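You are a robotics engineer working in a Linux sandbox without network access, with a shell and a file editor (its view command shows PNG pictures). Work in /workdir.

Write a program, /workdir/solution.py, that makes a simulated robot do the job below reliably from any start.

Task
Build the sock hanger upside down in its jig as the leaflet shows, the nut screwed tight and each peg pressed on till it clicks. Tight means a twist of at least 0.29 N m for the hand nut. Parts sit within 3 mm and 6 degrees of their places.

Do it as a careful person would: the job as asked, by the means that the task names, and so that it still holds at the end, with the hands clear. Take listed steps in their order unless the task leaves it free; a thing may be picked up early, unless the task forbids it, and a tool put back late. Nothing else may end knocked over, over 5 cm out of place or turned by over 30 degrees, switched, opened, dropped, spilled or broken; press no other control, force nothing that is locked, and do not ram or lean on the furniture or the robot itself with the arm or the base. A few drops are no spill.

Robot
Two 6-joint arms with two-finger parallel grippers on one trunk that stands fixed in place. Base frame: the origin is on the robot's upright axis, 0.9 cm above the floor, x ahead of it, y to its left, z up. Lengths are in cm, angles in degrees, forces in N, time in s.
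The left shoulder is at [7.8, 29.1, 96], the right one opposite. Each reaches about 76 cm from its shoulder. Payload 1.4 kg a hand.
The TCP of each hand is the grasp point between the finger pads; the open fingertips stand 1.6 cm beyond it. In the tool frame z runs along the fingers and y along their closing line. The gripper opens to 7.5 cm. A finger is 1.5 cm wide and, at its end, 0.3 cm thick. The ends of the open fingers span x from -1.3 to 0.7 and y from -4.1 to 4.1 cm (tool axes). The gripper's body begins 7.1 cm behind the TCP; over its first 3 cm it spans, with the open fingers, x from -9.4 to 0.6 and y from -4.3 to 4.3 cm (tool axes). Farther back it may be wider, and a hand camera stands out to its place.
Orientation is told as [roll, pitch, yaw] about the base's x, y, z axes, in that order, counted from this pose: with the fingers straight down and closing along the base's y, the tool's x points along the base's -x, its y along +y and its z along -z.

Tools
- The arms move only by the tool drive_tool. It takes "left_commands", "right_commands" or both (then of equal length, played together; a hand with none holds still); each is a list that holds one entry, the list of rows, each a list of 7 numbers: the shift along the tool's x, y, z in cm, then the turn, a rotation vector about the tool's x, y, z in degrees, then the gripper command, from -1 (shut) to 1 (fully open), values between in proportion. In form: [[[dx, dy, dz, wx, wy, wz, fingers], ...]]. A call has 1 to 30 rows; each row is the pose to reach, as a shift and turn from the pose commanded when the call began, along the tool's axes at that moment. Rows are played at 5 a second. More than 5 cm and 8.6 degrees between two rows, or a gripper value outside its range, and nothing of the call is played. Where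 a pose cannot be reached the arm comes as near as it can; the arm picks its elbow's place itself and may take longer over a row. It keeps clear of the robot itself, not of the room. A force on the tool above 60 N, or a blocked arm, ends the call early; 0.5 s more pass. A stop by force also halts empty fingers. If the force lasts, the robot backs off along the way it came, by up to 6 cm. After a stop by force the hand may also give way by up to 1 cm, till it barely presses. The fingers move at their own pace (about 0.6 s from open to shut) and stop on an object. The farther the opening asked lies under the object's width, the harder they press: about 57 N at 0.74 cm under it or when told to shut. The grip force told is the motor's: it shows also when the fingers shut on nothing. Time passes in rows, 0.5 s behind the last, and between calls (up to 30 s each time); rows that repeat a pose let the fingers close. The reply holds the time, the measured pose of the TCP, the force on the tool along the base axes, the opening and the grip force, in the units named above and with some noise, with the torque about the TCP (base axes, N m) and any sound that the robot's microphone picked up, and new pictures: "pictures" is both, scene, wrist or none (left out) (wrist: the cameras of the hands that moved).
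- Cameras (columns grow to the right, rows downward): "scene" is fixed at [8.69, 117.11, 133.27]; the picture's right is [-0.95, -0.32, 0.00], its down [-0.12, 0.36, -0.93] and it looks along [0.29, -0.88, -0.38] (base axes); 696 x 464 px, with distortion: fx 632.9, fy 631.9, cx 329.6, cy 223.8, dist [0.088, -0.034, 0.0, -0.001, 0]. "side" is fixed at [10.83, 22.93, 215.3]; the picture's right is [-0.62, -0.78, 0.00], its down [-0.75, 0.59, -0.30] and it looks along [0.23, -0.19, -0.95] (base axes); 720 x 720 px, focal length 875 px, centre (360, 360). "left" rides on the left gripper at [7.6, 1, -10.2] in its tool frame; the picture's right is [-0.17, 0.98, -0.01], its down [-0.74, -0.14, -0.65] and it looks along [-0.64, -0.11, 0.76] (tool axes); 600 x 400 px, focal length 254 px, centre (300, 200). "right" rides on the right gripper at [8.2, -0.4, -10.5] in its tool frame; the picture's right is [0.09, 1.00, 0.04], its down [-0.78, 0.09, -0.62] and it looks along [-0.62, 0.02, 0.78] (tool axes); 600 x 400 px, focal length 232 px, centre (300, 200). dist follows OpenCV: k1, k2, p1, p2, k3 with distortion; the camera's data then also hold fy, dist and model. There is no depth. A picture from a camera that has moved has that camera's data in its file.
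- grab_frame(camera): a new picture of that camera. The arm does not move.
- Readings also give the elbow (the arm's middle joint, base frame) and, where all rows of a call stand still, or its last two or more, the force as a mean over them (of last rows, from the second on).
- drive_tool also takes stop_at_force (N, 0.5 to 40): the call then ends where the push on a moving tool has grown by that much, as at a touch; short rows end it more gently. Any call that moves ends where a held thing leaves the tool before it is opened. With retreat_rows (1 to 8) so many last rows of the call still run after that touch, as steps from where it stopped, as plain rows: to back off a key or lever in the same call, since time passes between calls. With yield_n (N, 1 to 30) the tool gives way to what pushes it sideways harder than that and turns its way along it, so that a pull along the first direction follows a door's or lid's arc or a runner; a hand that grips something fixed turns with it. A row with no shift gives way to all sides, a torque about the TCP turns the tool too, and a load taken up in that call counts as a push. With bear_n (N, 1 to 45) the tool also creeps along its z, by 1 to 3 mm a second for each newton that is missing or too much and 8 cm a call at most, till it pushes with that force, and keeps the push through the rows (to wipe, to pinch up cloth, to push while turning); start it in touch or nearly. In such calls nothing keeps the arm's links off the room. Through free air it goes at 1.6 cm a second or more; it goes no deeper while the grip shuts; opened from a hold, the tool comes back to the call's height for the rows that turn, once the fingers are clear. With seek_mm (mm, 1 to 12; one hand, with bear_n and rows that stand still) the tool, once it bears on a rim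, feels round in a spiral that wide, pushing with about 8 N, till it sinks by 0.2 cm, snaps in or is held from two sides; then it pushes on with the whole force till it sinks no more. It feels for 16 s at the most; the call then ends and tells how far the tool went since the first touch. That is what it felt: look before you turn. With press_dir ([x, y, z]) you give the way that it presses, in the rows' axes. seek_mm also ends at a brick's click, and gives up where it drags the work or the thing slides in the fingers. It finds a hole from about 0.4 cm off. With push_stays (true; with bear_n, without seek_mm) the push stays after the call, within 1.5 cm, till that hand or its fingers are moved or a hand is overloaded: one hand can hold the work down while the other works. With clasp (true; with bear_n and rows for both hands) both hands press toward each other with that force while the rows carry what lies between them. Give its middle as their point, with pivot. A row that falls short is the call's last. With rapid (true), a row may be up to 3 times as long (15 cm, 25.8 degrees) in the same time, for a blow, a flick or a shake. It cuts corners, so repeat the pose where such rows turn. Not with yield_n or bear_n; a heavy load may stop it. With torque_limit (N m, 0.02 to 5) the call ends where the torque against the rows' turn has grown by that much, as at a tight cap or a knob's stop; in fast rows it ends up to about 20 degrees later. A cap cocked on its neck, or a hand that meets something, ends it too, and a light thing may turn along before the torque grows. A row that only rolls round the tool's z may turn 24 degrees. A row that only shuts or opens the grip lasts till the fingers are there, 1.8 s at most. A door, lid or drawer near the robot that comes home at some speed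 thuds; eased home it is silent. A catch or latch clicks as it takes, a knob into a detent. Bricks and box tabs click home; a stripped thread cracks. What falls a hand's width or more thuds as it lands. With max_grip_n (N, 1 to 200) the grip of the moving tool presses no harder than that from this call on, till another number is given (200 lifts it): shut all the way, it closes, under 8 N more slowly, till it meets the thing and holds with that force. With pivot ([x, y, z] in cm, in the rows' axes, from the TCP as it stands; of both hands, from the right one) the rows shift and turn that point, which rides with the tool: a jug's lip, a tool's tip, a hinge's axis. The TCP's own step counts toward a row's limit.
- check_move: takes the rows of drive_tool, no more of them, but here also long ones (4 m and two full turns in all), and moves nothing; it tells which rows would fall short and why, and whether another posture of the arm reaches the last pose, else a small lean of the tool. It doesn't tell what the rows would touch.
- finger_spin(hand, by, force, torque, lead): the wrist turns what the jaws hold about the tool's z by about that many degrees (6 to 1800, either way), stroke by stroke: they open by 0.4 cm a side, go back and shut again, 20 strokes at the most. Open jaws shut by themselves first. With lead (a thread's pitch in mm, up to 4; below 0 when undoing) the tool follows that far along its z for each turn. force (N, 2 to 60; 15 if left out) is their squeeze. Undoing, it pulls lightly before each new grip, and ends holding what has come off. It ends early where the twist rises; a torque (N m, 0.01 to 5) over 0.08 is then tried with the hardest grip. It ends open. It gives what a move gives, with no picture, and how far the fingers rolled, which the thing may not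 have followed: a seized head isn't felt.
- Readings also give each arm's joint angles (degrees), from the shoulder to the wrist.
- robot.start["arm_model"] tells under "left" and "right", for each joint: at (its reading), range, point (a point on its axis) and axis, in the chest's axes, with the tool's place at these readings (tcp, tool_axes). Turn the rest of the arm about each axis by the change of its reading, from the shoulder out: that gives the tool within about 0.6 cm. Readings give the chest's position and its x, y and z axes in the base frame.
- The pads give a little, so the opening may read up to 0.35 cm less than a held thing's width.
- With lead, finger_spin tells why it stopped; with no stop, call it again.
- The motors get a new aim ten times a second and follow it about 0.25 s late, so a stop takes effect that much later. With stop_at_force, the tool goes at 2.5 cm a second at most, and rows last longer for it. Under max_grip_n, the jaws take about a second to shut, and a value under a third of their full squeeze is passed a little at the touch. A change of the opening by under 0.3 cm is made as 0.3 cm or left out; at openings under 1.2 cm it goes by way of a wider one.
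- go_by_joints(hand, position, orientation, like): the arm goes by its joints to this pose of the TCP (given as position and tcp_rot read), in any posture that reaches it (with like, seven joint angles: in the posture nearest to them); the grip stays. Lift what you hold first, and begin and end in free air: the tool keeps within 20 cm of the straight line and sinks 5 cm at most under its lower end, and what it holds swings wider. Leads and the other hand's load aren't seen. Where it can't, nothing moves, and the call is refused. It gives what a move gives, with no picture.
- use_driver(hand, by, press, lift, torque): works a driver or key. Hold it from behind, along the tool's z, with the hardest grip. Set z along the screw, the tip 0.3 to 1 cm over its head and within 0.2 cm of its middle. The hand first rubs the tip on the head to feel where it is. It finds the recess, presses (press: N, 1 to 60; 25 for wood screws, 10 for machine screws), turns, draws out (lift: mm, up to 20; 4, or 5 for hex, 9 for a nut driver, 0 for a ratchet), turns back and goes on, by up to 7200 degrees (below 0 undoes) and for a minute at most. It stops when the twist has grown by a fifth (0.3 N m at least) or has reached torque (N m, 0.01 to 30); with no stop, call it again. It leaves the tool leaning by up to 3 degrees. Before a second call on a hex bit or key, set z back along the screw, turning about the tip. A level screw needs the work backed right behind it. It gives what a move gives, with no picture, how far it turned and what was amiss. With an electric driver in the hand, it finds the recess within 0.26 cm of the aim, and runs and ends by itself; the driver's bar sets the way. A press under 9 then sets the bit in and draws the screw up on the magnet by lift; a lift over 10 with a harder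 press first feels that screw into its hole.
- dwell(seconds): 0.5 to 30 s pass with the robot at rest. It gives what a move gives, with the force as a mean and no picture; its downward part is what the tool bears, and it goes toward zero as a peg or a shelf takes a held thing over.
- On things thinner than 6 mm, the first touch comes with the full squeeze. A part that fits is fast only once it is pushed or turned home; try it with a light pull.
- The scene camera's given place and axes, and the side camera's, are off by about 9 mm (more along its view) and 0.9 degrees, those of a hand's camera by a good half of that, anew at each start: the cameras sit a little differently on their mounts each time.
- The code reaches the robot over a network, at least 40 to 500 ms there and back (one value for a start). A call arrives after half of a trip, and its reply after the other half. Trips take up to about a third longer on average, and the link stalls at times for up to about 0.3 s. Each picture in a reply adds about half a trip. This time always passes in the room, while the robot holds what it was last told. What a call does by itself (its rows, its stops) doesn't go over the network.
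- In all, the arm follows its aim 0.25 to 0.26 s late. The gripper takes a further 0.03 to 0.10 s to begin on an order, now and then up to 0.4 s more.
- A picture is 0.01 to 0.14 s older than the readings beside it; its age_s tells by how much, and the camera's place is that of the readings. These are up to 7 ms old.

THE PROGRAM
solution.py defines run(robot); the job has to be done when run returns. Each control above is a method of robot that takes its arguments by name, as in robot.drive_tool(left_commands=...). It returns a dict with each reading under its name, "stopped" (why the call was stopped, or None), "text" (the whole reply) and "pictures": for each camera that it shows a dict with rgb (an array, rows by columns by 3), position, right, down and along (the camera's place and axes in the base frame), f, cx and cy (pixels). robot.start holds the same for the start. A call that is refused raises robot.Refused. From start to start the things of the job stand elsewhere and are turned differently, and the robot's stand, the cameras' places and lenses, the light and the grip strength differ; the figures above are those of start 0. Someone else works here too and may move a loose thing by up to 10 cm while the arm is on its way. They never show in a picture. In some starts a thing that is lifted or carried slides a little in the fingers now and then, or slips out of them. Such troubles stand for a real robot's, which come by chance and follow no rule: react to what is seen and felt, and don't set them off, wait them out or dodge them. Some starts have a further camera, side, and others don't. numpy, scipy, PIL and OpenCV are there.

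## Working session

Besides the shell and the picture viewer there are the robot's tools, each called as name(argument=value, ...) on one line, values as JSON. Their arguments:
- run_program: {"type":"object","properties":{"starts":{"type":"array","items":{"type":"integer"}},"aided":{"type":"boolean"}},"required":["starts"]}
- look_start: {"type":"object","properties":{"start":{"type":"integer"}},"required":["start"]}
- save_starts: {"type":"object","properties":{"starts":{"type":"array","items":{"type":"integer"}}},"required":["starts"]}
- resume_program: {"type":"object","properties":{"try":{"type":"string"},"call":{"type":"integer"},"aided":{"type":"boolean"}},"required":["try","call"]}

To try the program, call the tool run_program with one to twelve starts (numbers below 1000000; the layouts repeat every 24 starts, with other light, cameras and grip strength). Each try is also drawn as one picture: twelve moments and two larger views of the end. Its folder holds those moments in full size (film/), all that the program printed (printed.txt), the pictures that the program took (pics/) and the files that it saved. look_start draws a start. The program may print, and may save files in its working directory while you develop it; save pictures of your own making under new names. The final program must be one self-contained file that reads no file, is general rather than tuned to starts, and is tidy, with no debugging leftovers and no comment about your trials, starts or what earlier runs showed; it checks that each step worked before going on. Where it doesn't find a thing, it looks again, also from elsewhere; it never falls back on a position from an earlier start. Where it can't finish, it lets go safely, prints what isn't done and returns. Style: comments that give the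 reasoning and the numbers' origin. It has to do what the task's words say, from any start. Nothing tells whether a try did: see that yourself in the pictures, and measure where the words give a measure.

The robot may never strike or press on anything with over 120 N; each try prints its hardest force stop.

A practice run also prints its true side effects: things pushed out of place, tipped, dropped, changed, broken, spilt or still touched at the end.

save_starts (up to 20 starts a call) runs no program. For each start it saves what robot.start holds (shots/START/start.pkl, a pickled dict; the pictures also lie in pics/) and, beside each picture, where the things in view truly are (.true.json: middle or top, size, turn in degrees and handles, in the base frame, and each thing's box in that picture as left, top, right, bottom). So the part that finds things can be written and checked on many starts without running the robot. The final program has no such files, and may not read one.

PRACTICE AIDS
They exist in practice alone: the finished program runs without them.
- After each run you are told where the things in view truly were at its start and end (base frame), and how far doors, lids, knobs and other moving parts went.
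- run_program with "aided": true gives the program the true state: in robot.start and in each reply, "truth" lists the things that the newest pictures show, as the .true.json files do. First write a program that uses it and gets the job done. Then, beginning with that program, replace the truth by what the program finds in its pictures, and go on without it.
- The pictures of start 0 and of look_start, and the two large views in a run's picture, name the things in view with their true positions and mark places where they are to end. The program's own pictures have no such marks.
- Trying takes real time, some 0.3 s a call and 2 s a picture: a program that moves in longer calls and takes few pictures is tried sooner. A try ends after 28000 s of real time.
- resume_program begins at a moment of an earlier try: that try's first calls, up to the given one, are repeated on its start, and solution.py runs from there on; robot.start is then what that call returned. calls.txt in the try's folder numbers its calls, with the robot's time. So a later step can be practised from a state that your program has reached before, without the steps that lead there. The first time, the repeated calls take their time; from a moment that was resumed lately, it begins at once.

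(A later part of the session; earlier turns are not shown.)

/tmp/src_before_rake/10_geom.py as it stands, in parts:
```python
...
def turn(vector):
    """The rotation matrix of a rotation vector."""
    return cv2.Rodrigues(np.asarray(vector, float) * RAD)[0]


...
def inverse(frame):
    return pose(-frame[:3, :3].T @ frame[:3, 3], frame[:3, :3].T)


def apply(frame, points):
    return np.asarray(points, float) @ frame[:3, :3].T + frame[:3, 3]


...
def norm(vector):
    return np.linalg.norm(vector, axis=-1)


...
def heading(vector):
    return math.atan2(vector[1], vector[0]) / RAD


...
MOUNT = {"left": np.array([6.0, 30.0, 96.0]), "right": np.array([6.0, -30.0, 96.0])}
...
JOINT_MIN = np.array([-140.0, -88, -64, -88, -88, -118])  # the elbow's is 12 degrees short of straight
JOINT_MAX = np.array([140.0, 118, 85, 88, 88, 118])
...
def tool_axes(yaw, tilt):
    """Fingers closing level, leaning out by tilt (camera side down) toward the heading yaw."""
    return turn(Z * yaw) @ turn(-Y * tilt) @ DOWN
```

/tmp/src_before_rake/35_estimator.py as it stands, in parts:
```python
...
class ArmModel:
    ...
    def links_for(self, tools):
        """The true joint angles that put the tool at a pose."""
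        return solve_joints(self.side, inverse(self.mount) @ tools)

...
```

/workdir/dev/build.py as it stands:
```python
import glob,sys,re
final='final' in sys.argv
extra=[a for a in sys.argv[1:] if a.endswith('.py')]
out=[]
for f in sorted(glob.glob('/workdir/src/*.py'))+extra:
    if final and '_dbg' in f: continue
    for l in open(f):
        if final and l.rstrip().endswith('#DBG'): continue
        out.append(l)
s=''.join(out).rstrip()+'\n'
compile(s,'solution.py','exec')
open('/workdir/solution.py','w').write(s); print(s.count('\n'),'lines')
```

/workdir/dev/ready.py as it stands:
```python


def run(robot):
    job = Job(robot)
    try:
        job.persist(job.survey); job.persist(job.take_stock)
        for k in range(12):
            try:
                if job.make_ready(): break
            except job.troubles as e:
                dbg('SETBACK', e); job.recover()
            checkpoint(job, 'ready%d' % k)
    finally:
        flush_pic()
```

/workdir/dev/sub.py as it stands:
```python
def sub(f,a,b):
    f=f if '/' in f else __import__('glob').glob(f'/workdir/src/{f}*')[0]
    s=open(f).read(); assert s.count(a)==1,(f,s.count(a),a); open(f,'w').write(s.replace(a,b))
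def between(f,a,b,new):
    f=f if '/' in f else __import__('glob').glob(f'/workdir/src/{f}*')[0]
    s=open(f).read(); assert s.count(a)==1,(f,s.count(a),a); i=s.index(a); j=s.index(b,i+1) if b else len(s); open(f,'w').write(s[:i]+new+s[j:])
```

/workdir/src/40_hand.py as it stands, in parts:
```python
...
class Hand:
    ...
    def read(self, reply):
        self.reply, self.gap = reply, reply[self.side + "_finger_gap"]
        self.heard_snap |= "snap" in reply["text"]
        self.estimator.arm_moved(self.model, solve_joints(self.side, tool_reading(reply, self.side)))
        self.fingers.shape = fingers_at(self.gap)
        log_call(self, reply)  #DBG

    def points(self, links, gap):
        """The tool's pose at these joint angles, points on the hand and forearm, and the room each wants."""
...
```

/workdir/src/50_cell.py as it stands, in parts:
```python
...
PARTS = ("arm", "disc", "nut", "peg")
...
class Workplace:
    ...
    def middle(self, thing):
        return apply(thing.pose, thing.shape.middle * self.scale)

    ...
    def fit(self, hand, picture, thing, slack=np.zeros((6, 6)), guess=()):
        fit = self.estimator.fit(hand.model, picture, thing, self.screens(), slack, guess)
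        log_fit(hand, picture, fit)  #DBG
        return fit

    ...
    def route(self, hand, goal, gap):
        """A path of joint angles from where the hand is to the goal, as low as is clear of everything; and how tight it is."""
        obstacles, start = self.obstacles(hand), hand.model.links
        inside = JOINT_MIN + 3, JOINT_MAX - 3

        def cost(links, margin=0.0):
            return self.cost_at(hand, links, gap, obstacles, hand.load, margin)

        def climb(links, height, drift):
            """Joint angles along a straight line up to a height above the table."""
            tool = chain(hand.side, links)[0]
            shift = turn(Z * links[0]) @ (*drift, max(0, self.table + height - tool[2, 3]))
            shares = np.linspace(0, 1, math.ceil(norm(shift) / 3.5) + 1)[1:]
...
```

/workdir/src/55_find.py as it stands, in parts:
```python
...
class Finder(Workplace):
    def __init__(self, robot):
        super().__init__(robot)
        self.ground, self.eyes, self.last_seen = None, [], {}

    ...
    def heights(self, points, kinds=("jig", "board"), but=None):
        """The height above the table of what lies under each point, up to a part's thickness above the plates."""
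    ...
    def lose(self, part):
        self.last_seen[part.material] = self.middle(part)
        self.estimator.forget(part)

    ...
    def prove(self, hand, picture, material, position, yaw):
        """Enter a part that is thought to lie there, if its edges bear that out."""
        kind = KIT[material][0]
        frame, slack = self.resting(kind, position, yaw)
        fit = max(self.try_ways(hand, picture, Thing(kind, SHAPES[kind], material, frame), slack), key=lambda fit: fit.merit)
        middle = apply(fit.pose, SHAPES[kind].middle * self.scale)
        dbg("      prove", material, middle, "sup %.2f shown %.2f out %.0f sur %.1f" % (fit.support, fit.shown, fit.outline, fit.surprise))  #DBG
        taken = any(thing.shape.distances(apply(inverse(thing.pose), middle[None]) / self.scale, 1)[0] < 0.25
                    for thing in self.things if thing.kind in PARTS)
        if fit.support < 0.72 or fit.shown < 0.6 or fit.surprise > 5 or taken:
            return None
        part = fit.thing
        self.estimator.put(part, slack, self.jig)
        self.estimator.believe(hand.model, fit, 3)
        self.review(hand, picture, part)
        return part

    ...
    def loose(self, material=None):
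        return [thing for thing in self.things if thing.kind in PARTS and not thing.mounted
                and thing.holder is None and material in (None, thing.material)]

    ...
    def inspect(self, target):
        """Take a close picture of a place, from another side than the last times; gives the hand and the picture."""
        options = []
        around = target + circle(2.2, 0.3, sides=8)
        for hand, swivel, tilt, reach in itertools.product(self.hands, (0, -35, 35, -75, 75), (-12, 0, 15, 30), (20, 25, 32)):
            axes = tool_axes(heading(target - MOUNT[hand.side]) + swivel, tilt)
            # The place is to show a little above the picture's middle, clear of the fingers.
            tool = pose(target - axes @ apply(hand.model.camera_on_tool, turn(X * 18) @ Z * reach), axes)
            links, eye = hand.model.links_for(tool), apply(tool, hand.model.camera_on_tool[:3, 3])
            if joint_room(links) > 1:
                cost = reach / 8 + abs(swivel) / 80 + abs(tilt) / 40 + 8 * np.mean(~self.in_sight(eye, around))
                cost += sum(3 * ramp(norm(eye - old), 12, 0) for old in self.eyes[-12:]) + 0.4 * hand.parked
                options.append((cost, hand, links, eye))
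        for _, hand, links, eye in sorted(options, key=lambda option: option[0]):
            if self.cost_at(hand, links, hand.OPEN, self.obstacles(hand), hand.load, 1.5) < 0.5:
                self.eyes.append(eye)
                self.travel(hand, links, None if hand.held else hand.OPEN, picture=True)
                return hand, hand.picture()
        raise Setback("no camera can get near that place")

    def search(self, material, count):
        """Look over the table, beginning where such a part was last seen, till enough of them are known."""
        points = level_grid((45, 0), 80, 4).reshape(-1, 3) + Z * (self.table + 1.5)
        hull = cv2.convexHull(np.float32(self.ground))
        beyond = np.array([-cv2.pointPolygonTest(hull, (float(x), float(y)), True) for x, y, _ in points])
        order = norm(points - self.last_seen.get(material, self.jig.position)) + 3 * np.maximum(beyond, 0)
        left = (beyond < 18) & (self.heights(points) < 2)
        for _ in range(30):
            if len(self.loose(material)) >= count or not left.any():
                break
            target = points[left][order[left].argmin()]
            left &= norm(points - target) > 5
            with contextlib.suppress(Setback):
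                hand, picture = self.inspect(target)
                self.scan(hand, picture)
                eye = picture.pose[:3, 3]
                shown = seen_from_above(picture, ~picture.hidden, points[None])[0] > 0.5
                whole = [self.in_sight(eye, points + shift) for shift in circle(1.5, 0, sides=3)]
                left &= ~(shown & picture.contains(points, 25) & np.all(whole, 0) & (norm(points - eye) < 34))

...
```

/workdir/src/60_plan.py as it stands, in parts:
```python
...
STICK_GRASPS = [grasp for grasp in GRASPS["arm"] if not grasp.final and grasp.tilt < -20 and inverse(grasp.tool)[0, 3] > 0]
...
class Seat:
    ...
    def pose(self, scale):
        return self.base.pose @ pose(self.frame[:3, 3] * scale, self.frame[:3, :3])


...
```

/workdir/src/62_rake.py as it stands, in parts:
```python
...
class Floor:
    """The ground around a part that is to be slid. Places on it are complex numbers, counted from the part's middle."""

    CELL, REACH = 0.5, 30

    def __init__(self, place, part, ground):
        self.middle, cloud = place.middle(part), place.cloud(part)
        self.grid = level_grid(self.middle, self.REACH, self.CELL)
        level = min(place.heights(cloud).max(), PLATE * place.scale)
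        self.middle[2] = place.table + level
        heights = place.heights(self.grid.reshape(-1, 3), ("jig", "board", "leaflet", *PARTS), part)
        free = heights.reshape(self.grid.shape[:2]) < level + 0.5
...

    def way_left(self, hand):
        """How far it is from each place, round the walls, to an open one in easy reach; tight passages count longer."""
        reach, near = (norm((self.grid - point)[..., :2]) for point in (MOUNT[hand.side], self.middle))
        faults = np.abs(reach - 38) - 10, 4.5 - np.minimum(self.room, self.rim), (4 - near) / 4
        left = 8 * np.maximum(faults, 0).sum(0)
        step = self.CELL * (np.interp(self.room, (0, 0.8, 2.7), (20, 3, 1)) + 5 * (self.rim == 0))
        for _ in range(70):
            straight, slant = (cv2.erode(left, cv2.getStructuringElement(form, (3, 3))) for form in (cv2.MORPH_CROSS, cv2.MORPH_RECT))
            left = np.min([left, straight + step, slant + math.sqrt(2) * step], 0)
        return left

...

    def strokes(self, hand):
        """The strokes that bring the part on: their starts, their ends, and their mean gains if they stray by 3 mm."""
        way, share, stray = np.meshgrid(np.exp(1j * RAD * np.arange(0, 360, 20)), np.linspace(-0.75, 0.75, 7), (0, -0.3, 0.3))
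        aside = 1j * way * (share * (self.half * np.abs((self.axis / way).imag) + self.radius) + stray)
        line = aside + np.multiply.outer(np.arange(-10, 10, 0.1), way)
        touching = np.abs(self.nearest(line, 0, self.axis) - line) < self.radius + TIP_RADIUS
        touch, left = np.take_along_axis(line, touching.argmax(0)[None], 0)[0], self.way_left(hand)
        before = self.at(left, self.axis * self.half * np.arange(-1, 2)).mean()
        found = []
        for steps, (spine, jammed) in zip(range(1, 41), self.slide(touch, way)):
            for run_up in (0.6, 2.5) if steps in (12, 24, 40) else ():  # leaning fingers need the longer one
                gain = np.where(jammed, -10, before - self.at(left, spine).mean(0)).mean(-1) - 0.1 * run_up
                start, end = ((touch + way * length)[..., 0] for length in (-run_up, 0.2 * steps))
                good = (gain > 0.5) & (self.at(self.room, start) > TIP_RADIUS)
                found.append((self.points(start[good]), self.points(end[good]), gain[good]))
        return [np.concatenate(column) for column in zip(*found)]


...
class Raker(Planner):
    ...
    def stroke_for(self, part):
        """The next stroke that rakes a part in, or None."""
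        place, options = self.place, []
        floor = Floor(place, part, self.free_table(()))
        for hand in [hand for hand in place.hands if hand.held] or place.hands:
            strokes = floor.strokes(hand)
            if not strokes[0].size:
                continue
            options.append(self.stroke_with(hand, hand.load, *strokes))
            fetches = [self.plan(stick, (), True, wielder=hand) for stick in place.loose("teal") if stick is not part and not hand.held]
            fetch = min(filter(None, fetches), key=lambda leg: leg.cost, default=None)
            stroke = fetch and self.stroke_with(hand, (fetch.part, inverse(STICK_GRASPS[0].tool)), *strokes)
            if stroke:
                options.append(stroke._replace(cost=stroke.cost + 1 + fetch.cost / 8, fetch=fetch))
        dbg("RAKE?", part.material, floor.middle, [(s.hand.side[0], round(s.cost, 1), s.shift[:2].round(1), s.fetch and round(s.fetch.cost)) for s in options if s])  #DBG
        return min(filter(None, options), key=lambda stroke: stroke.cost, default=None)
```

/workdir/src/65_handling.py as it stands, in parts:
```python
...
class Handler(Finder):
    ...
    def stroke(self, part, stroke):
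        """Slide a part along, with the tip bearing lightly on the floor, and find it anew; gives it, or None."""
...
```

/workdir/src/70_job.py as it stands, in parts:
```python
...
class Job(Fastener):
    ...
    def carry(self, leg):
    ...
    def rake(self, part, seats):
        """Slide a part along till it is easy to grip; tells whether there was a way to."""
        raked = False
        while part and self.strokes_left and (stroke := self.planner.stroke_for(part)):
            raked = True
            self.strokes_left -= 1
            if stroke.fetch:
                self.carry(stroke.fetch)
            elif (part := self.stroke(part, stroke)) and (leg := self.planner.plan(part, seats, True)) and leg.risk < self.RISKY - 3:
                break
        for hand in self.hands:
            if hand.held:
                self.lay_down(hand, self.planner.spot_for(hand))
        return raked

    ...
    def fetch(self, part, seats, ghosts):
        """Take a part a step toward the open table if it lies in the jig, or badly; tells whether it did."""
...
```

```bash
cd /workdir; for s in 31 24; do echo == $s; grep -E "^(PICK|RAKE|SETBACK|CLEAR|STOCK|SAVED)|RAKED|ARRIVED|laid" runs/031_start$s/dbg.txt | cut -c1-210; done
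```

```text
== 31
STOCK 1.003 [('teal', 2.0, 0.23), ('teal', 1.6, 0.09), ('blue', 2, 0.3), ('blue', 1.3, 0.3), ('red', 2, 0.3), ('teal', 1.7, 0.11), ('teal', 2, 0.17), ('blue', 2.0, 0.3), ('dark', 2, 0.0), ('yellow', 1.8, 0.3), 
SAVED stock clock 71.0
CLEAR? orange [74.06 10.43 74.37] None None
RAKE? orange [74.05 10.43 74.49] [('l', 2.5, array([-2.3, -1.9]), None), ('l', -5.9, array([-6.6,  5.5]), 2), ('r', -7.2, array([ 5.2, -9.1]), 23)]
PICK arm teal right (-0.765, 1.22, 60, 32) (0, 0) [42.19 17.28 74.46] cost 22.6 relay
SETBACK the arm is not where it was
SAVED ready0 clock 104.0
CLEAR? orange [74.15 10.4  74.31] None None
RAKE? orange [74.14 10.41 74.42] [('l', 2.8, array([-2.3, -1.9]), None), ('l', -5.8, array([-6.6,  5.5]), 2), ('r', -7.8, array([ 5.2, -9.1]), 24)]
PICK arm teal left (-2.4, 0.22, 0, 0) (0, 0) [48.57 20.95 74.4 ] cost 23.7 relay
  laid True TRUE-est [-1.03  0.41  0.32] tilt 0/1 yaw -120.0/-120 foot [74.8, 76.9]
RAKE? orange [74.07 10.42 74.46] [('l', 2.5, array([-2.3, -1.9]), None), ('l', -5.9, array([-6.6,  5.5]), 2), ('r', -8.5, array([ 5.2, -9.1]), 15)]
PICK arm teal right (0.6, 0.22, 180, 34) (0, 0) [40.34 20.3  74.46] cost 14.6 relay
  laid True TRUE-est [-0.37  0.48  0.35] tilt 0/0 yaw -119.0/-120 foot [74.8, 76.9]
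RAKE? orange [74.15 10.42 74.41] [('l', 2.8, array([-2.3, -1.9]), None), ('l', -5.8, array([-6.6,  5.5]), 2), ('r', -10.2, array([ 5.2, -9.1]), 3)]
PICK arm teal right (3.6, 0.22, 0, -24) (0, 0) [ 60.57 -23.79  74.42] cost 2.8 relay
RAKE? orange [74.16 10.44 74.4 ] [('r', -11.6, array([ 5.2, -9.1]), None)]
  RAKED [ 5.25 -9.09  0.  ] TRUE-est [-0.46  0.67  0.45] tilt 0/0 yaw 12.0/1 foot [74.8, 75.6] yaw before 1 [ 27.  70. -37.  -9.  31. -62.]
RAKE? orange [74.62 10.53 74.33] [('r', -5.0, array([ 5.2, -9.1]), None)]
SETBACK the left arm stopped: out of reach
  laid True TRUE-est [-0.36  0.39  0.46] tilt 0/0 yaw -121.0/-121 foot [74.8, 76.9]
SAVED ready1 clock 275.5
CLEAR? orange [74.66 10.54 74.33] None None
RAKE? orange [74.65 10.55 74.31] [('l', -5.6, array([-6.6,  5.5]), 2), ('r', -7.6, array([ 4.1, -3.5]), 5)]
PICK arm teal right (3.6, 0.22, 0, -24) (0, 0) [ 60.46 -23.79  74.32] cost 4.6 relay
RAKE? orange [74.64 10.53 74.31] [('r', -4.3, array([ 5.2, -9.1]), None)]
  RAKED [ 5.25 -9.09  0.  ] TRUE-est [ 2.07 -0.67  0.5 ] tilt 0/1 yaw 24.0/-0 foot [74.8, 75.6] yaw before -0 [ 18.  77. -47.   9.  -3. 103.]
RAKE? orange [77.41  9.26 74.28] []
  laid True TRUE-est [-0.33  0.29  0.5 ] tilt 0/0 yaw -118.0/-118 foot [74.8, 76.9]
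SAVED ready2 clock 335.5
CLEAR? orange [77.42  9.26 74.28] None None
RAKE? orange [77.42  9.26 74.27] [('l', -3.0, array([ 1.8, 10.3]), 2), ('r', -3.2, array([ 1.5, -8.5]), 5)]
PICK arm teal right (3.6, 0.22, 0, -24) (0, 0) [ 60.34 -23.89  74.27] cost 4.7 relay
RAKE? orange [77.41  9.26 74.27] []
  laid True TRUE-est [-0.26  0.33  0.5 ] tilt 0/0 yaw -120.0/-121 foot [74.8, 76.9]
SAVED ready3 clock 358.3
CLEAR? orange [77.41  9.26 74.28] None None
RAKE? orange [77.41  9.26 74.28] [('l', -3.0, array([ 1.8, 10.3]), 2), ('r', -3.1, array([ 1.5, -8.5]), 4)]
PICK arm teal right (3.6, 0.22, 0, -24) (0, 0) [ 60.26 -23.73  74.28] cost 4.0 relay
RAKE? orange [77.41  9.25 74.27] []
  laid True TRUE-est [-0.26  0.3   0.5 ] tilt 0/0 yaw -120.0/-121 foot [74.8, 76.9]
SAVED ready4 clock 380.2
CLEAR? orange [77.41  9.26 74.28] None None
RAKE? orange [77.4   9.26 74.27] [('l', -3.0, array([ 1.8, 10.3]), 2), ('r', -3.0, array([ 1.5, -8.5]), 4)]
PICK arm teal right (3.6, 0.22, 0, -24) (0, 0) [ 60.36 -23.69  74.27] cost 4.1 relay
RAKE? orange [77.4   9.24 74.27] []
  laid True TRUE-est [-0.25  0.3   0.51] tilt 0/0 yaw -120.0/-121 foot [74.8, 76.9]
SAVED ready5 clock 400.2
CLEAR? orange [77.4   9.24 74.28] None None
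RAKE? orange [77.39  9.24 74.27] [('l', -3.0, array([ 1.8, 10.3]), 2), ('r', -3.0, array([ 1.5, -8.5]), 4)]
PICK arm teal left (3.6, 0.22, 0, -24) (0, 0) [50.15 35.79 74.17] cost 1.7 relay
RAKE? orange [77.36  9.27 74.27] [('l', -4.1, array([ 1.8, 10.3]), None)]
  RAKED [ 1.82 10.34  0.  ] TRUE-est [-0.22  8.94  0.5 ] tilt 0/0 yaw -60.0/-0 foot [74.8, 75.6] yaw before -0 [ -7.  62. -30.  -7. -39.  41.]
RAKE? orange [77.95 17.56 74.26] [('l', -2.7, array([-0.9,  5.3]), None)]
  RAKED [-0.94  5.32  0.  ] TRUE-est [-0.65  4.67  0.51] tilt 0/0 yaw -69.0/0 foot [74.8, 75.6] yaw before 0 [-14.  61. -25. -16.   1.  24.]
RAKE? orange [77.97 21.39 74.26] [('l', -3.9, array([-6.6, -5.5]), None)]
  RAKED [-6.59 -5.53  0.  ] TRUE-est [-1.67 -2.69  0.52] tilt 0/0 yaw -46.0/0 foot [74.8, 75.6] yaw before 0 [-12.  53. -10. -19.  30. -37.]
RAKE? orange [77.15 18.1  74.25] [('l', -2.1, array([-0.9,  5.3]), None)]
  RAKED [-0.94  5.32  0.  ] TRUE-est [-0.75  5.    0.53] tilt 0/1 yaw -54.0/0 foot [74.8, 75.6] yaw before 0 [ -9.  60. -27. -14.   2.  -1.]
RAKE? orange [77.12 22.39 74.22] [('l', -5.8, array([-8.1, -2.9]), None)]
  RAKED [-8.08 -2.94  0.  ] TRUE-est [-3.62 -2.49  0.56] tilt 0/2 yaw -29.0/-1 foot [74.8, 75.6] yaw before -1 [ -1.  50.   5. -34.  10. -54.]
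RAKE? orange [74.13 19.2  74.22] [('l', -6.3, array([-8.1,  2.9]), None)]
  RAKED [-8.08  2.94  0.  ] TRUE-est [-5.73  4.8   0.56] tilt 0/1 yaw -59.0/-0 foot [74.8, 75.6] yaw before -0 [ -6.  46.   4. -30.   9. -28.]
  laid True TRUE-est [-0.92  0.59  0.62] tilt 0/0 yaw 90.0/90 foot [74.8, 76.9]
SAVED ready6 clock 569.7
CLEAR? yellow [ 58.12 -10.27  75.95] 2.7 0.4
PICK peg yellow right (2.85, -0.47, 180, 34) (0, 0) [ 58.12 -10.27  75.95] cost 10.0 relay
  laid True TRUE-est [-0.53  0.44  0.57] tilt 93/92 yaw -149.0/35 foot [74.6, 76.5]
SAVED ready7 clock 599.1
CLEAR? yellow [69.84 -5.67 74.72] None None
RAKE? yellow [72.39 -4.89 74.16] [('l', -4.3, array([-1.5,  8.5]), 2), ('r', -4.1, array([-4.3, -7.4]), 6)]
PICK arm teal left (3.6, 0.22, 0, -24) (0, 0) [47.95 27.77 74.11] cost 1.8 relay
RAKE? yellow [72.38 -4.88 74.15] [('l', -4.4, array([-4.3,  7.4]), None)]
  RAKED [-4.3   7.45  0.  ] TRUE-est [-0.93  2.83  0.82] tilt 93/92 yaw -45.0/-108 foot [74.6, 76.5] yaw before 17 [-18.  54.  -7. -14. -52.  77.]
RAKE? yellow [71.62 -2.63 74.21] [('l', -4.4, array([1.5, 8.5]), None)]
  RAKED [1.49 8.47 0.  ] TRUE-est [1.48 6.55 0.56] tilt 93/93 yaw -8.0/99 foot [74.6, 76.5] yaw before -46 [-21.  60. -28.   3. -32.  70.]
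RAKE? yellow [73.41  3.27 74.2 ] [('l', -6.2, array([-1.5,  8.5]), None)]
  RAKED [-1.49  8.47  0.  ] TRUE-est [-2.42  7.23  0.57] tilt 93/93 yaw 27.0/123 foot [74.6, 76.5] yaw before -8 [-12.  56. -17. -14. -38.  41.]
RAKE? yellow [71.36  9.95 74.19] [('l', -7.4, array([-6.6,  5.5]), None)]
  RAKED [-6.59  5.53  0.  ] TRUE-est [-4.67  5.54  0.55] tilt 93/92 yaw 9.0/144 foot [74.6, 76.5] yaw before 28 [ -9.  43.   8. -26. -36.  40.]
  laid True TRUE-est [-0.72  0.58  0.64] tilt 0/0 yaw 90.0/90 foot [74.8, 76.9]
SAVED ready8 clock 800.7
CLEAR? yellow [64.53 14.57 75.01] 5.4 4.5
CLEAR? blue [50.45 -7.54 75.95] 0.8 0.5
PICK peg blue right (2.85, -0.47, 180, 34) (0, 0) [50.45 -7.54 75.95] cost 11.3 relay
  laid True TRUE-est [0.09 0.17 0.59] tilt 93/92 yaw -149.0/19 foot [74.6, 76.5]
SAVED ready9 clock 831.8
== 24
STOCK 0.99 [('teal', 2, 0.2), ('yellow', 1.6, 0.24), ('teal', 2, 0.09), ('teal', 2, 0.17), ('orange', 2, 0.0), ('blue', 1.4, 0.17), ('dark', 1.4, 0.0), ('yellow', 1.8, 0.3), ('yellow', 1.6, 0.23), ('red', 1.5, 
SAVED stock clock 71.6
CLEAR? yellow [37.24 -6.5  74.25] 7.2 1.6
PICK peg yellow left (0.8, -0.55, 0, 24) (0, 0) [37.24 -6.5  74.25] cost 11.6 relay
  laid True TRUE-est [ 0.48  0.2  -0.26] tilt 93/93 yaw -61.0/165 foot [72.9, 74.8]
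SAVED ready0 clock 99.1
CLEAR? yellow [61.09 12.99 75.05] None None
RAKE? yellow [58.73 11.8  74.2 ] [('l', -2.4, array([-7.3,  0. ]), 2), ('r', -1.1, array([-5.4,  0. ]), 7)]
PICK arm teal left (3.6, 0.22, 0, -24) (0, 0) [38.81 27.22 73.4 ] cost 1.9 relay
RAKE? yellow [58.72 11.81 74.22] [('l', -3.8, array([-7.3,  0. ]), None)]
  RAKED [-7.3  0.   0. ] TRUE-est [-2.1   1.7  -0.21] tilt 93/91 yaw 162.0/-53 foot [73.9, 75.8] yaw before -153 [-19.  29.  21. -20.   2.  -1.]
  laid True TRUE-est [ 0.32  0.07 -0.16] tilt 0/0 yaw -121.0/-120 foot [73.1, 75.2]
SAVED ready1 clock 219.8
CLEAR? yellow [58.66 12.95 75.35] None 4.5
PICK peg yellow left (2.665, -0.32, 90, 20) (0, 0) [58.66 12.95 75.35] cost 16.0 relay
  laid True TRUE-est [ 0.37 -0.03 -0.22] tilt 93/92 yaw -152.0/21 foot [72.9, 74.8]
SAVED ready2 clock 251.9
CLEAR? blue [59.69  3.17 75.18] None None
RAKE? blue [59.73  5.82 74.13] [('l', -2.3, array([-4.3,  7.4]), 2), ('r', -5.1, array([-5.3, -9.1]), 6)]
PICK arm teal right (3.6, 0.22, 0, -24) (20, 0) [32.92 12.17 73.39] cost 6.3 relay
RAKE? blue [59.74  5.83 74.1 ] [('r', -6.8, array([-4.3, -7.4]), None)]
  RAKED [-4.3  -7.45  0.  ] TRUE-est [-1.75 -1.87 -0.19] tilt 93/93 yaw 140.0/120 foot [73.9, 75.8] yaw before 89 [ 26.  39.  14. -31.  22.  -8.]
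RAKE? blue [58.03  3.74 74.05] [('r', -9.7, array([-4.3, -7.4]), None)]
  RAKED [-4.3  -7.45  0.  ] TRUE-est [-2.22 -1.86  0.  ] tilt 93/90 yaw 53.0/-131 foot [73.9, 75.8] yaw before 139 [ 25.  36.   9. -13.  19. -11.]
  laid True TRUE-est [ 0.12 -0.32 -0.07] tilt 0/0 yaw -117.0/-116 foot [73.1, 75.2]
SAVED ready3 clock 606.7
CLEAR? blue [46.68 -5.28 75.04] 8.6 9.0
PICK peg blue right (2.85, -0.47, 0, 24) (0, 15) [46.68 -5.28 75.04] cost 19.2 relay
  laid True TRUE-est [ 0.23 -0.01 -0.12] tilt 93/93 yaw 90.0/-94 foot [72.9, 74.8]
SAVED ready4 clock 634.7
CLEAR? blue [54.06 -0.06 74.95] None 10.1
PICK peg blue right (0.8, -0.55, 0, 48) (20, 0) [54.06 -0.06 74.95] cost 24.4 relay
  laid True TRUE-est [ 0.28 -0.2   0.05] tilt 93/96 yaw 43.0/176 foot [72.9, 74.8]
SAVED ready5 clock 661.5
```

```bash
cd /workdir && grep -n -B6 -A3 "SETBACK the left arm" runs/031_start31/dbg.txt | cut -c1-260; echo; awk '/RAKED/{n++} n>=2' runs/031_start24/dbg.txt | grep -E "RAKED|prove blue|<search|<gather|PICK" | cut -c1-150 | head -90
```

```text
762-      v221 nut dark sup 1.00 out 40 shown 0.70 sur 2.5 [ 0.77  0.43 -0.02  0.44  0.48 -0.11 -0.  ]
763-      v221 nut dark sup 1.00 out 41 shown 0.73 sur 0.2 [ 0.02 -0.   -0.01  0.79 -0.26  0.01 -0.  ]
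764-      review orange [74.31 10.22 74.74] w 0.64 [(0.99, 0.86)] trust 1.3 bias 0.00
765-      v221 disc orange sup 0.98 out 122 shown 1.00 sur 3.5 [ 0.34  0.36  0.07 -0.12 -0.86 -0.01 -0.  ]
766-RAKE? orange [74.62 10.53 74.33] [('r', -5.0, array([ 5.2, -9.1]), None)]
767-   . t262.4 l travel<travel [ 17.04  48.45 103.23] lag [ 2.6 -2.6  3.2  1.5  0.7  1.1] F [4.5, 4.0, 4.7] gap 7.45  ['left hand out of reach, approached as far as the arm can: row 18 (row 18: joint 4 at its end (1 is at the shoulder); short by 0.6 cm and 1.
768:SETBACK the left arm stopped: out of reach
769-   . t263.4 l resync<rest<travel<lay_down [ 17.04  48.49 103.21] lag [-0.  -0.1  0.   0.   0.  -0.3] F [0.4, 0.9, 0.3] gap 7.45  
770-   . t264.3 l rest<travel<lay_down [ 17.04  48.49 103.21] lag [0. 0. 0. 0. 0. 0.] F [0.2, 0.4, -0.2] gap 7.45  
771-   . t268.7 r travel<lay_down [ 58.3  -26.69  79.86] lag [-0.3  1.5  0.7 -1.7  1.   0.9] F [1.9, -0.1, 3.2] gap 1.46  

  RAKED [-4.3  -7.45  0.  ] TRUE-est [-1.75 -1.87 -0.19] tilt 93/93 yaw 140.0/120 foot [73.9, 75.8] yaw before 89 [ 26.  39.  14. -31.  22.  -8.]
      prove blue [58.98  5.61 74.86] sup 0.36 shown 0.53 out 51 sur 1.2
      prove blue [58.4   4.37 74.54] sup 0.82 shown 0.42 out 41 sur 3.7
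      prove blue [57.99  4.22 74.67] sup 0.87 shown 0.46 out 47 sur 0.8
      prove blue [58.89  3.52 74.69] sup 0.70 shown 0.46 out 46 sur 0.7
      prove blue [58.88  4.1  74.56] sup 0.75 shown 0.30 out 32 sur 1.5
      prove blue [59.52  3.14 74.27] sup 0.35 shown 0.60 out 42 sur 2.4
      prove blue [58.25  3.37 74.66] sup 0.79 shown 0.59 out 45 sur 1.2
      prove blue [58.45  2.5  74.17] sup 0.94 shown 0.21 out 17 sur 2.4
      prove blue [57.82  4.44 74.67] sup 0.82 shown 0.56 out 59 sur 1.1
      prove blue [57.95  4.2  74.77] sup 0.70 shown 0.62 out 66 sur 1.6
      prove blue [59.32  3.35 74.34] sup 0.46 shown 0.35 out 28 sur 2.5
      prove blue [60.77  2.95 74.64] sup 0.49 shown 0.53 out 36 sur 2.7
      prove blue [58.34  4.09 74.61] sup 0.66 shown 0.33 out 23 sur 1.4
      prove blue [59.49  3.64 74.56] sup 0.31 shown 0.52 out 33 sur 2.1
      prove blue [57.23  5.16 74.58] sup 0.74 shown 0.24 out 21 sur 1.0
      prove blue [58.67  5.52 74.93] sup 0.33 shown 1.00 out 57 sur 0.8
      prove blue [58.29  3.76 74.34] sup 0.83 shown 0.16 out 32 sur 2.4
      prove blue [60.    2.03 74.81] sup 0.48 shown 0.45 out 43 sur 2.3
      prove blue [59.81  3.51 74.42] sup 0.44 shown 0.45 out 24 sur 1.6
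      prove blue [59.16  2.68 74.69] sup 0.38 shown 0.48 out 27 sur 0.7
      prove blue [60.14  4.89 74.98] sup 0.19 shown 0.48 out 48 sur 1.3
      prove blue [58.16  2.11 74.36] sup 0.31 shown 0.23 out 27 sur 2.9
      prove blue [58.49  4.81 74.67] sup 0.61 shown 0.71 out 84 sur 2.3
      prove blue [58.98  4.15 74.55] sup 0.70 shown 0.34 out 33 sur 1.4
      prove blue [57.75  4.53 74.68] sup 0.74 shown 0.60 out 63 sur 1.0
      prove blue [58.1   4.19 74.74] sup 0.63 shown 0.63 out 67 sur 1.5
      prove blue [58.68  3.57 74.73] sup 0.56 shown 0.48 out 39 sur 2.3
      prove blue [59.43  3.38 74.44] sup 0.59 shown 0.36 out 28 sur 3.2
      prove blue [58.17  3.72 74.84] sup 0.82 shown 0.77 out 45 sur 0.9
  RAKED [-4.3  -7.45  0.  ] TRUE-est [-2.22 -1.86  0.  ] tilt 93/90 yaw 53.0/-131 foot [73.9, 75.8] yaw before 139 [ 25.  36.   9. -13.  19. -11.]
      prove blue [55.8   2.28 74.73] sup 0.94 shown 0.40 out 69 sur 1.2
      prove blue [56.18  2.8  74.44] sup 0.94 shown 0.37 out 58 sur 2.1
      prove blue [55.65  2.07 74.8 ] sup 0.97 shown 1.00 out 141 sur 1.1
PICK peg blue right (2.85, -0.47, 0, 24) (0, 15) [46.68 -5.28 75.04] cost 19.2 relay
PICK peg blue right (0.8, -0.55, 0, 48) (20, 0) [54.06 -0.06 74.95] cost 24.4 relay
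```

```bash
cd /workdir && grep -n " l " runs/031_start31/dbg.txt | grep "^[0-9]*:   \." | awk -F: '$1<800' | tail -12 | cut -c1-420; cat runs/031_start31/lead.txt | grep left | sed -n 30,50p | cut -d' ' -f2-13; grep -c "out of reach" runs/0[23]*/dbg.txt | grep -v ":0"
```

```text
561:   . t151.2 l move<lay_down [41.48 22.58 76.27] lag [-0.3  1.1  0.9 -1.6 -1.1  0.9] F [1.8, -0.2, 3.6] gap 1.46  
562:   . t152.1 l relax<let_go<lay_down [41.62 22.55 76.28] lag [ 0.  -0.2 -0.   0.1  0.   0.1] F [-2.3, 0.2, -0.4] gap 1.46  
563:   . t153.4 l grip<let_go<lay_down [41.61 22.55 76.28] lag [ 0.  -0.2 -0.1  0.1  0.   0.1] F [-2.8, 0.9, -0.4] gap 2.75  
564:   . t154.9 l move<let_go [41.66 22.53 79.84] lag [-0.  -1.3 -1.3  1.4  0.1 -0.1] F [-0.4, 0.4, -5.3] gap 2.75  
581:   . t163.3 l travel<travel [29.71 45.04 95.66] lag [ 0.5 -1.  -1.3  1.5 -0.3 -1.6] F [-0.4, -1.0, -4.3] gap 2.75  
582:   . t166.2 l travel<travel [ 15.53  47.8  102.7 ] lag [ 0.9 -0.6 -1.7  1.6 -0.8 -0.9] F [1.1, -1.2, -5.1] gap 2.75  
583:   . t167.1 l rest<travel<pick [ 15.5   47.79 102.69] lag [-0.1 -0.2  0.1 -0.2  0.1  0. ] F [-0.3, 0.9, 0.2] gap 2.75  
737:   . t254.0 l travel<inspect [60.79 15.04 89.02] lag [ 0.   1.4 -1.6 -1.2 -0.6 -0.4] F [-17.1, 4.4, -2.4] gap 7.45  
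755:   . t255.6 l travel<inspect [61.79 17.18 88.35] lag [ 0.4  1.3 -0.3 -1.7  0.6 -0.9] F [-9.5, 1.5, -1.0] gap 7.45  
767:   . t262.4 l travel<travel [ 17.04  48.45 103.23] lag [ 2.6 -2.6  3.2  1.5  0.7  1.1] F [4.5, 4.0, 4.7] gap 7.45  ['left hand out of reach, approached as far as the arm can: row 18 (row 18: joint 4 at its end (1 is at the shoulder); short by 0.6 cm and 1.0 degrees)']
769:   . t263.4 l resync<rest<travel<lay_down [ 17.04  48.49 103.21] lag [-0.  -0.1  0.   0.   0.  -0.3] F [0.4, 0.9, 0.3] gap 7.45  
770:   . t264.3 l rest<travel<lay_down [ 17.04  48.49 103.21] lag [0. 0. 0. 0. 0. 0.] F [0.2, 0.4, -0.2] gap 7.45  
-8.48 62.49 -23.36 63.17 19.1 75.29 0.1 1.44 0.54 -1.18 0.03 0.78
-8.47 59.04 -25.15 67.2 19.02 75.18 0.04 -2.18 -0.55 1.82 0.06 0.32
-15.7 64.1 -34.81 -0.07 -32.76 42.04 -0.07 1.63 0.55 -2.19 -0.95 -0.56
-15.83 65.66 -34.82 -2.66 -33.37 41.83 -0.35 1.35 1.48 -2.16 -0.98 -0.93
-5.19 66.92 -33.21 -1.94 -44.53 45.99 0.63 2.31 0.03 3.36 0.24 0.55
-5.52 62.57 -33.24 0.82 -42.63 46.15 -0.19 -1.77 -1.51 2.3 0.92 1.29
-9.33 53.5 -41.57 53.93 -6.33 8.64 -0.54 -2.28 0.73 -1.54 0.93 -0.87
-17.04 68.04 -41.94 -0.26 1.74 27.35 -0.12 1.03 1.76 -2.45 0.55 0.98
-17.07 69.8 -41.54 -2.57 1.49 27.6 -0.36 0.77 1.93 -2.28 -0.93 0.94
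-12.02 64.99 -27.0 -13.12 -3.97 28.66 0.41 -1.38 2.01 1.14 -0.53 0.68
-12.37 61.42 -28.37 -7.8 -2.6 29.11 -0.37 -2.38 -0.97 1.89 0.98 1.09
0.44 47.18 -30.53 49.37 -5.97 8.8 -0.08 0.59 1.59 -2.32 -0.51 -0.85
-3.69 67.33 -40.86 1.5 20.03 -28.9 -0.26 1.17 1.14 -2.36 0.64 -0.77
-3.71 68.52 -40.16 -0.85 20.5 -29.3 -0.39 1.49 1.01 -2.2 0.86 -0.87
-10.31 57.79 -12.49 -16.68 27.22 -31.96 -0.61 -1.64 2.12 1.07 0.68 -0.31
-10.33 53.77 -13.57 -11.33 26.23 -32.25 -0.2 -2.4 -1.33 2.12 -0.9 -0.79
-15.08 59.0 -52.55 66.94 16.33 -33.88 -0.55 -3.25 2.03 -2.38 -0.32 -0.78
-12.41 66.9 -41.29 0.71 2.9 2.09 -0.04 1.18 0.39 -2.03 -0.37 0.57
-7.39 64.84 -29.04 -10.68 -2.78 3.7 0.55 -1.47 1.59 0.99 -0.49 1.02
-7.7 61.25 -30.48 -5.66 -1.6 4.05 -0.31 -2.26 -1.5 2.3 0.98 0.89
0.42 46.75 -29.96 48.68 -5.85 8.12 -0.09 0.97 0.82 -1.52 -0.53 0.47
runs/022_start31/dbg.txt:2
runs/023_start10/dbg.txt:2
runs/028_start4/dbg.txt:1
runs/031_start31/dbg.txt:3
```

```bash
cd /workdir && cat > /tmp/e.py <<'EOF'
exec(open('/workdir/dev/sub.py').read())
sub('50', "        inside = JOINT_MIN + 3, JOINT_MAX - 3\n", "        inside = np.array([JOINT_MIN + 5, JOINT_MAX - 5]) + start - hand.model.joints\n")
sub('62', "CELL, REACH = 0.5, 30", "CELL, REACH = 0.5, 36")
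sub('62', "def way_left(self, hand):", "def way_left(self):")
sub('62', '''        reach, near = (norm((self.grid - point)[..., :2]) for point in (MOUNT[hand.side], self.middle))
        faults = np.abs(reach - 38) - 10,''', '''        near, *reaches = (norm((self.grid - point)[..., :2]) for point in (self.middle, *MOUNT.values()))
        faults = np.abs(np.minimum(*reaches) - 38) - 11,''')
sub('62', "range(70)", "range(100)")
sub('62', "def strokes(self, hand):", "def strokes(self):")
sub('62', "self.way_left(hand)", "self.way_left()")
sub('62', "if they stray by 3 mm.", "if they stray by 4 mm.")
sub('62', "(0, -0.3, 0.3))", "(0, -0.4, 0.4))")
sub('62', '''        for hand in [hand for hand in place.hands if hand.held] or place.hands:
            strokes = floor.strokes(hand)
            if not strokes[0].size:
                continue
''', '''        strokes = floor.strokes()
        if not strokes[0].size:
            return None
        for hand in [hand for hand in place.hands if hand.held] or place.hands:
''')
sub('62', "inverse(STICK_GRASPS[0].tool)), *strokes)", "inverse(STICK_GRASPS[-1].tool)), *strokes)  # the shortest hold")
sub('62', "stroke.cost + 1 + fetch.cost / 8, fetch=fetch))", "stroke.cost + 1 + fetch.cost / 6 + self.mistrust[hand], fetch=fetch))")
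sub('70', '''                self.carry(stroke.fetch)
''', '''                self.planner.mistrust[stroke.hand] += 0.5  # if it gets nowhere, the other hand is to try
                self.carry(stroke.fetch)
''')
# finder
sub('55', "self.ground, self.eyes, self.last_seen = None, [], {}", "self.ground, self.eyes, self.last_seen, self.glimpses = None, [], {}, {}")
sub('55', '''        if fit.support < 0.72 or fit.shown < 0.6 or fit.surprise > 5 or taken:
            return None
''', '''        if taken:
            return None
        # Where it has been glimpsed before, less of it needs to show: a part close behind the jig's block never shows whole.
        least = 0.35 if norm(middle - self.glimpses.get(material, 0)) < 3 and fit.support > 0.8 else 0.6
        if fit.support < 0.72 or fit.shown < least or fit.surprise > 5:
            if fit.support > 0.6:
                self.glimpses[material] = middle
            return None
''')
sub('55', '''        for _ in range(30):
            if len(self.loose(material)) >= count or not left.any():
                break
            target = points[left][order[left].argmin()]
            left &= norm(points - target) > 5
''', '''        looked = []
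        for _ in range(30):
            if len(self.loose(material)) >= count or not left.any():
                break
            target = self.glimpses.get(material)
            if target is None or self.heights(target[None], PARTS)[0] or sum(norm(target - old) < 4 for old in looked) > 2:
                target = points[left][order[left].argmin()]
            looked.append(target)
            left &= norm(points - target) > 5
''')
sub('55', '"""Look over the table, beginning where such a part was last seen, till enough of them are known."""',
          '"""Look over the table, beginning where such a part was glimpsed or last seen, till enough of them are known."""')
sub('55', "        self.last_seen[part.material] = self.middle(part)\n", "        self.last_seen[part.material] = self.glimpses[part.material] = self.middle(part)\n")
sub('55', '''        for hand, swivel, tilt, reach in itertools.product(self.hands, (0, -35, 35, -75, 75), (-12, 0, 15, 30), (20, 25, 32)):
            axes = tool_axes(heading(target - MOUNT[hand.side]) + swivel, tilt)
            # The place is to show a little above the picture's middle, clear of the fingers.
            tool = pose(target - axes @ apply(hand.model.camera_on_tool, turn(X * 18) @ Z * reach), axes)
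            links, eye = hand.model.links_for(tool), apply(tool, hand.model.camera_on_tool[:3, 3])
''', '''        for hand, swivel, tilt, reach in itertools.product(self.hands, (0, -35, 35, -75, 75, -90, 90), (-15, 0, 15, 30), (20, 25, 32)):
            outward, camera = heading(target - MOUNT[hand.side]), hand.model.camera_on_tool
            axes = tool_axes(outward + swivel, tilt)
            # The place is to show a little above the picture's middle, clear of the fingers.
            eye = target - axes @ camera[:3, :3] @ turn(X * 18) @ Z * reach
            if abs(swivel) == 90:  # with the place at the picture's side, the tool can lean, and the camera gets farther out
                axes = turn(-30 * turn(Z * outward)[:, 1]) @ axes
            links = hand.model.links_for(pose(eye - axes @ camera[:3, 3], axes))
''')
EOF
python /tmp/e.py; python dev/build.py dev/ready.py
```

```text
2680 lines
```

run_program(starts=[10,37,7,15], aided=true)

```text
start 10: the program ran to its end; ended at 312 s after 115 calls; force stops 0; side effects: none; picture: runs/032_start10/film.png
truly, at the start (base frame, cm): hanger arm middle [44.3, 32.3, 75.6], turned 70.0 degrees; hanger arm middle [51.9, 39.2, 75.6], turned -46.0 degrees; hanger arm middle [33.4, 34.8, 75.6], turned 90.0 degrees; hanger arm middle [41.8, 21.1, 75.6], turned 173.0 degrees; clamp disc middle [65.4, 28.6, 75.0], turned -70.0 degrees; swivel peg middle [59.9, 5.2, 76.2], turned -99.0 degrees; swivel peg middle [64.4, -30.4, 75.3], turned -77.0 degrees; swivel peg middle [42.4, -13.2, 75.3], turned -144.0 degrees; swivel peg middle [38.7, -10.8, 75.3], turned -18.0 degrees; swivel peg middle [53.8, -17.9, 76.1], turned 177.0 degrees; swivel peg middle [60.6, -15.0, 75.8], turned 5.0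 degrees; swivel peg middle [44.4, 1.7, 76.2], turned -45.0 degrees; swivel peg middle [59.0, -9.6, 75.3], turned 83.0 degrees; hand nut middle [46.9, -34.8, 75.8], turned -169.0 degrees; swivel peg middle [45.6, -22.0, 76.1], turned 106.0 degrees; hanger hub middle [51.5, 5.6, 80.3], turned -88.0 degrees
truly, at the end (base frame, cm): hanger arm middle [44.3, 31.9, 75.6], turned -60.0 degrees; hanger arm middle [51.9, 39.2, 75.6], turned -46.0 degrees; hanger arm middle [33.4, 34.8, 75.6], turned 90.0 degrees; hanger arm middle [41.8, 21.1, 75.6], turned 173.0 degrees; clamp disc middle [65.4, 28.6, 75.0], turned -70.0 degrees; swivel peg middle [56.5, 27.5, 75.3], turned -180.0 degrees; swivel peg middle [57.2, -31.9, 75.3], turned -129.0 degrees; swivel peg middle [42.4, -13.2, 75.3], turned -144.0 degrees; swivel peg middle [38.7, -10.8, 75.3], turned -18.0 degrees; swivel peg middle [53.5, -17.8, 76.1], turned 175.0 degrees; swivel peg middle [60.6, -15.0, 75.8], turned 3.0 degrees; swivel peg middle [64.0, -20.8, 75.3], turned -122.0 degrees; swivel peg middle [59.0, -9.6, 75.3], turned 83.0 degrees; hand nut middle [46.9, -34.8, 75.8], turned -169.0 degrees; swivel peg middle [45.2, -21.7, 76.1], turned 105.0 degrees; pin board middle [52.1, -21.9, 75.4], turned -85.0 degrees

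start 37: the program ran to its end; ended at 411 s after 154 calls; force stops 0; side effects: none; picture: runs/032_start37/film.png
truly, at the start (base frame, cm): hanger arm middle [41.4, 24.6, 75.5], turned -57.0 degrees; hanger arm middle [22.7, 19.9, 75.5], turned -42.0 degrees; hanger arm middle [31.1, 24.3, 75.5], turned -61.0 degrees; hanger arm middle [50.4, 34.0, 75.5], turned 91.0 degrees; clamp disc middle [58.4, 19.7, 74.9], turned -55.0 degrees; swivel peg middle [30.1, 0.0, 75.7], turned -143.0 degrees; swivel peg middle [76.3, -21.4, 75.2], turned 170.0 degrees; swivel peg middle [42.9, -19.1, 75.2], turned 146.0 degrees; swivel peg middle [39.6, -5.7, 76.2], turned 167.0 degrees; swivel peg middle [44.9, -27.2, 75.2], turned 54.0 degrees; swivel peg middle [59.5, -6.5, 76.2], turned -67.0 degrees; swivel peg middle [48.8, -35.2, 75.2], turned 132.0 degrees; swivel peg middle [39.1, -18.2, 75.2], turned -114.0 degrees; hand nut middle [62.9, -35.8, 75.8], turned -84.0 degrees; swivel peg middle [65.8, 0.3, 75.2], turned 33.0 degrees; hanger hub middle [47.0, 1.1, 80.6], turned -59.0 degrees
truly, at the end (base frame, cm): hanger arm middle [41.4, 24.6, 75.5], turned -57.0 degrees; hanger arm middle [28.4, 15.8, 75.5], turned -30.0 degrees; hanger arm middle [31.1, 24.3, 75.5], turned -61.0 degrees; hanger arm middle [50.4, 34.0, 75.5], turned 91.0 degrees; clamp disc middle [58.4, 19.7, 74.9], turned -55.0 degrees; swivel peg middle [30.1, 0.0, 75.7], turned -143.0 degrees; swivel peg middle [59.5, -11.2, 75.2], turned 95.0 degrees; swivel peg middle [44.3, -20.3, 75.2], turned -180.0 degrees; swivel peg middle [44.9, 32.5, 75.2], turned 90.0 degrees; swivel peg middle [44.9, -27.2, 75.2], turned 54.0 degrees; swivel peg middle [56.7, -35.6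, 75.2], turned -180.0 degrees; swivel peg middle [48.8, -35.2, 75.2], turned 132.0 degrees; swivel peg middle [39.1, -18.2, 75.2], turned -114.0 degrees; hand nut middle [62.9, -35.8, 75.8], turned -84.0 degrees; swivel peg middle [37.2, 22.9, 75.2], turned 21.0 degrees; hanger hub middle [47.0, 1.1, 80.6], turned -59.0 degrees

start 7: the program ran to its end; ended at 667 s after 249 calls; force stops 0; side effects: none; picture: runs/032_start7/film.png
truly, at the start (base frame, cm): hanger arm middle [41.2, 17.8, 75.8], turned 7.0 degrees; hanger arm middle [56.3, 32.5, 75.8], turned -56.0 degrees; hanger arm middle [49.1, 36.4, 75.8], turned -81.0 degrees; hanger arm middle [41.6, 35.2, 75.8], turned 65.0 degrees; clamp disc middle [73.5, 11.3, 75.2], turned 11.0 degrees; swivel peg middle [58.9, -31.7, 75.5], turned 28.0 degrees; swivel peg middle [37.9, -13.2, 75.5], turned 173.0 degrees; swivel peg middle [33.2, -28.6, 75.5], turned 137.0 degrees; swivel peg middle [50.2, -10.0, 76.5], turned -88.0 degrees; swivel peg middle [71.5, -4.1, 75.5], turned 16.0 degrees; swivel peg middle [54.7, -16.8, 75.5], turned 65.0 degrees; swivel peg middle [55.4, -11.1, 76.5], turned -153.0 degrees; swivel peg middle [54.2, -39.0, 75.5], turned 125.0 degrees; hand nut middle [67.6, -15.7, 76.1], turned 68.0 degrees; swivel peg middle [33.3, -17.4, 75.5], turned 171.0 degrees; hanger hub middle [51.4, 0.0, 80.8], turned -93.0 degrees
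truly, at the end (base frame, cm): hanger arm middle [41.2, 17.8, 75.8], turned 7.0 degrees; hanger arm middle [56.3, 32.5, 75.8], turned -56.0 degrees; hanger arm middle [51.3, 32.7, 75.8], turned -59.0 degrees; hanger arm middle [46.8, 28.5, 75.8], turned -56.0 degrees; clamp disc middle [64.1, 19.8, 75.2], turned -17.0 degrees; swivel peg middle [58.9, -31.7, 75.5], turned 28.0 degrees; swivel peg middle [37.9, -13.2, 75.5], turned 173.0 degrees; swivel peg middle [33.2, -28.6, 75.5], turned 137.0 degrees; swivel peg middle [20.1, -3.4, 5.4], turned 2.0 degrees; swivel peg middle [58.6, 16.2, 75.5], turned -106.0 degrees; swivel peg middle [54.7, -16.8, 75.5], turned 65.0 degrees; swivel peg middle [63.7, -23.3, 75.5], turned -174.0 degrees; swivel peg middle [54.2, -39.0, 75.5], turned 125.0 degrees; hand nut middle [67.6, -15.7, 76.1], turned 68.0 degrees; swivel peg middle [33.3, -17.4, 75.5], turned 171.0 degrees; pin board middle [45.8, -26.7, 75.6], turned -93.0 degrees

start 15: the program ran to its end; ended at 114 s after 37 calls; force stops 0; side effects: none; picture: runs/032_start15/film.png
truly, at the start (base frame, cm): hanger arm middle [54.1, -7.7, 75.2], turned -135.0 degrees; hanger arm middle [53.9, -16.8, 75.2], turned 54.0 degrees; hanger arm middle [63.8, -22.5, 75.2], turned 89.0 degrees; hanger arm middle [71.2, -3.8, 75.2], turned 132.0 degrees; clamp disc middle [62.3, -44.7, 74.6], turned 83.0 degrees; swivel peg middle [32.1, -47.0, 74.9], turned -96.0 degrees; swivel peg middle [57.4, -50.1, 74.9], turned 110.0 degrees; swivel peg middle [40.9, -53.0, 74.9], turned 57.0 degrees; swivel peg middle [10.3, -55.7, 74.9], turned -140.0 degrees; swivel peg middle [30.0, -40.9, 75.4], turned -132.0 degrees; swivel peg middle [40.6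, -61.2, 74.9], turned -78.0 degrees; swivel peg middle [26.1, -33.6, 74.9], turned 106.0 degrees; swivel peg middle [40.3, -21.7, 75.3], turned 138.0 degrees; hand nut middle [9.7, -62.5, 75.4], turned 135.0 degrees; swivel peg middle [9.4, -50.4, 74.9], turned 60.0 degrees; pin board middle [22.4, -55.3, 74.9], turned -114.0 degrees
truly, at the end (base frame, cm): hanger arm middle [54.1, -7.7, 75.2], turned -135.0 degrees; hanger arm middle [53.9, -16.8, 75.2], turned 54.0 degrees; hanger arm middle [63.8, -22.5, 75.2], turned 89.0 degrees; hanger arm middle [65.3, -9.8, 75.2], turned 133.0 degrees; clamp disc middle [62.3, -44.7, 74.6], turned 83.0 degrees; swivel peg middle [32.1, -47.0, 74.9], turned -96.0 degrees; swivel peg middle [57.4, -50.1, 74.9], turned 110.0 degrees; swivel peg middle [40.9, -53.0, 74.9], turned 57.0 degrees; swivel peg middle [10.3, -55.7, 74.9], turned -140.0 degrees; swivel peg middle [30.0, -40.9, 75.4], turned -132.0 degrees; swivel peg middle [40.6, -61.2, 74.9], turned -78.0 degrees; swivel peg middle [26.1, -33.6, 74.9], turned 106.0 degrees; swivel peg middle [40.3, -21.7, 75.3], turned 138.0 degrees; hand nut middle [9.7, -62.5, 75.4], turned 135.0 degrees; swivel peg middle [9.4, -50.4, 74.9], turned 60.0 degrees; pin board middle [22.4, -55.3, 74.9], turned -114.0 degrees
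```

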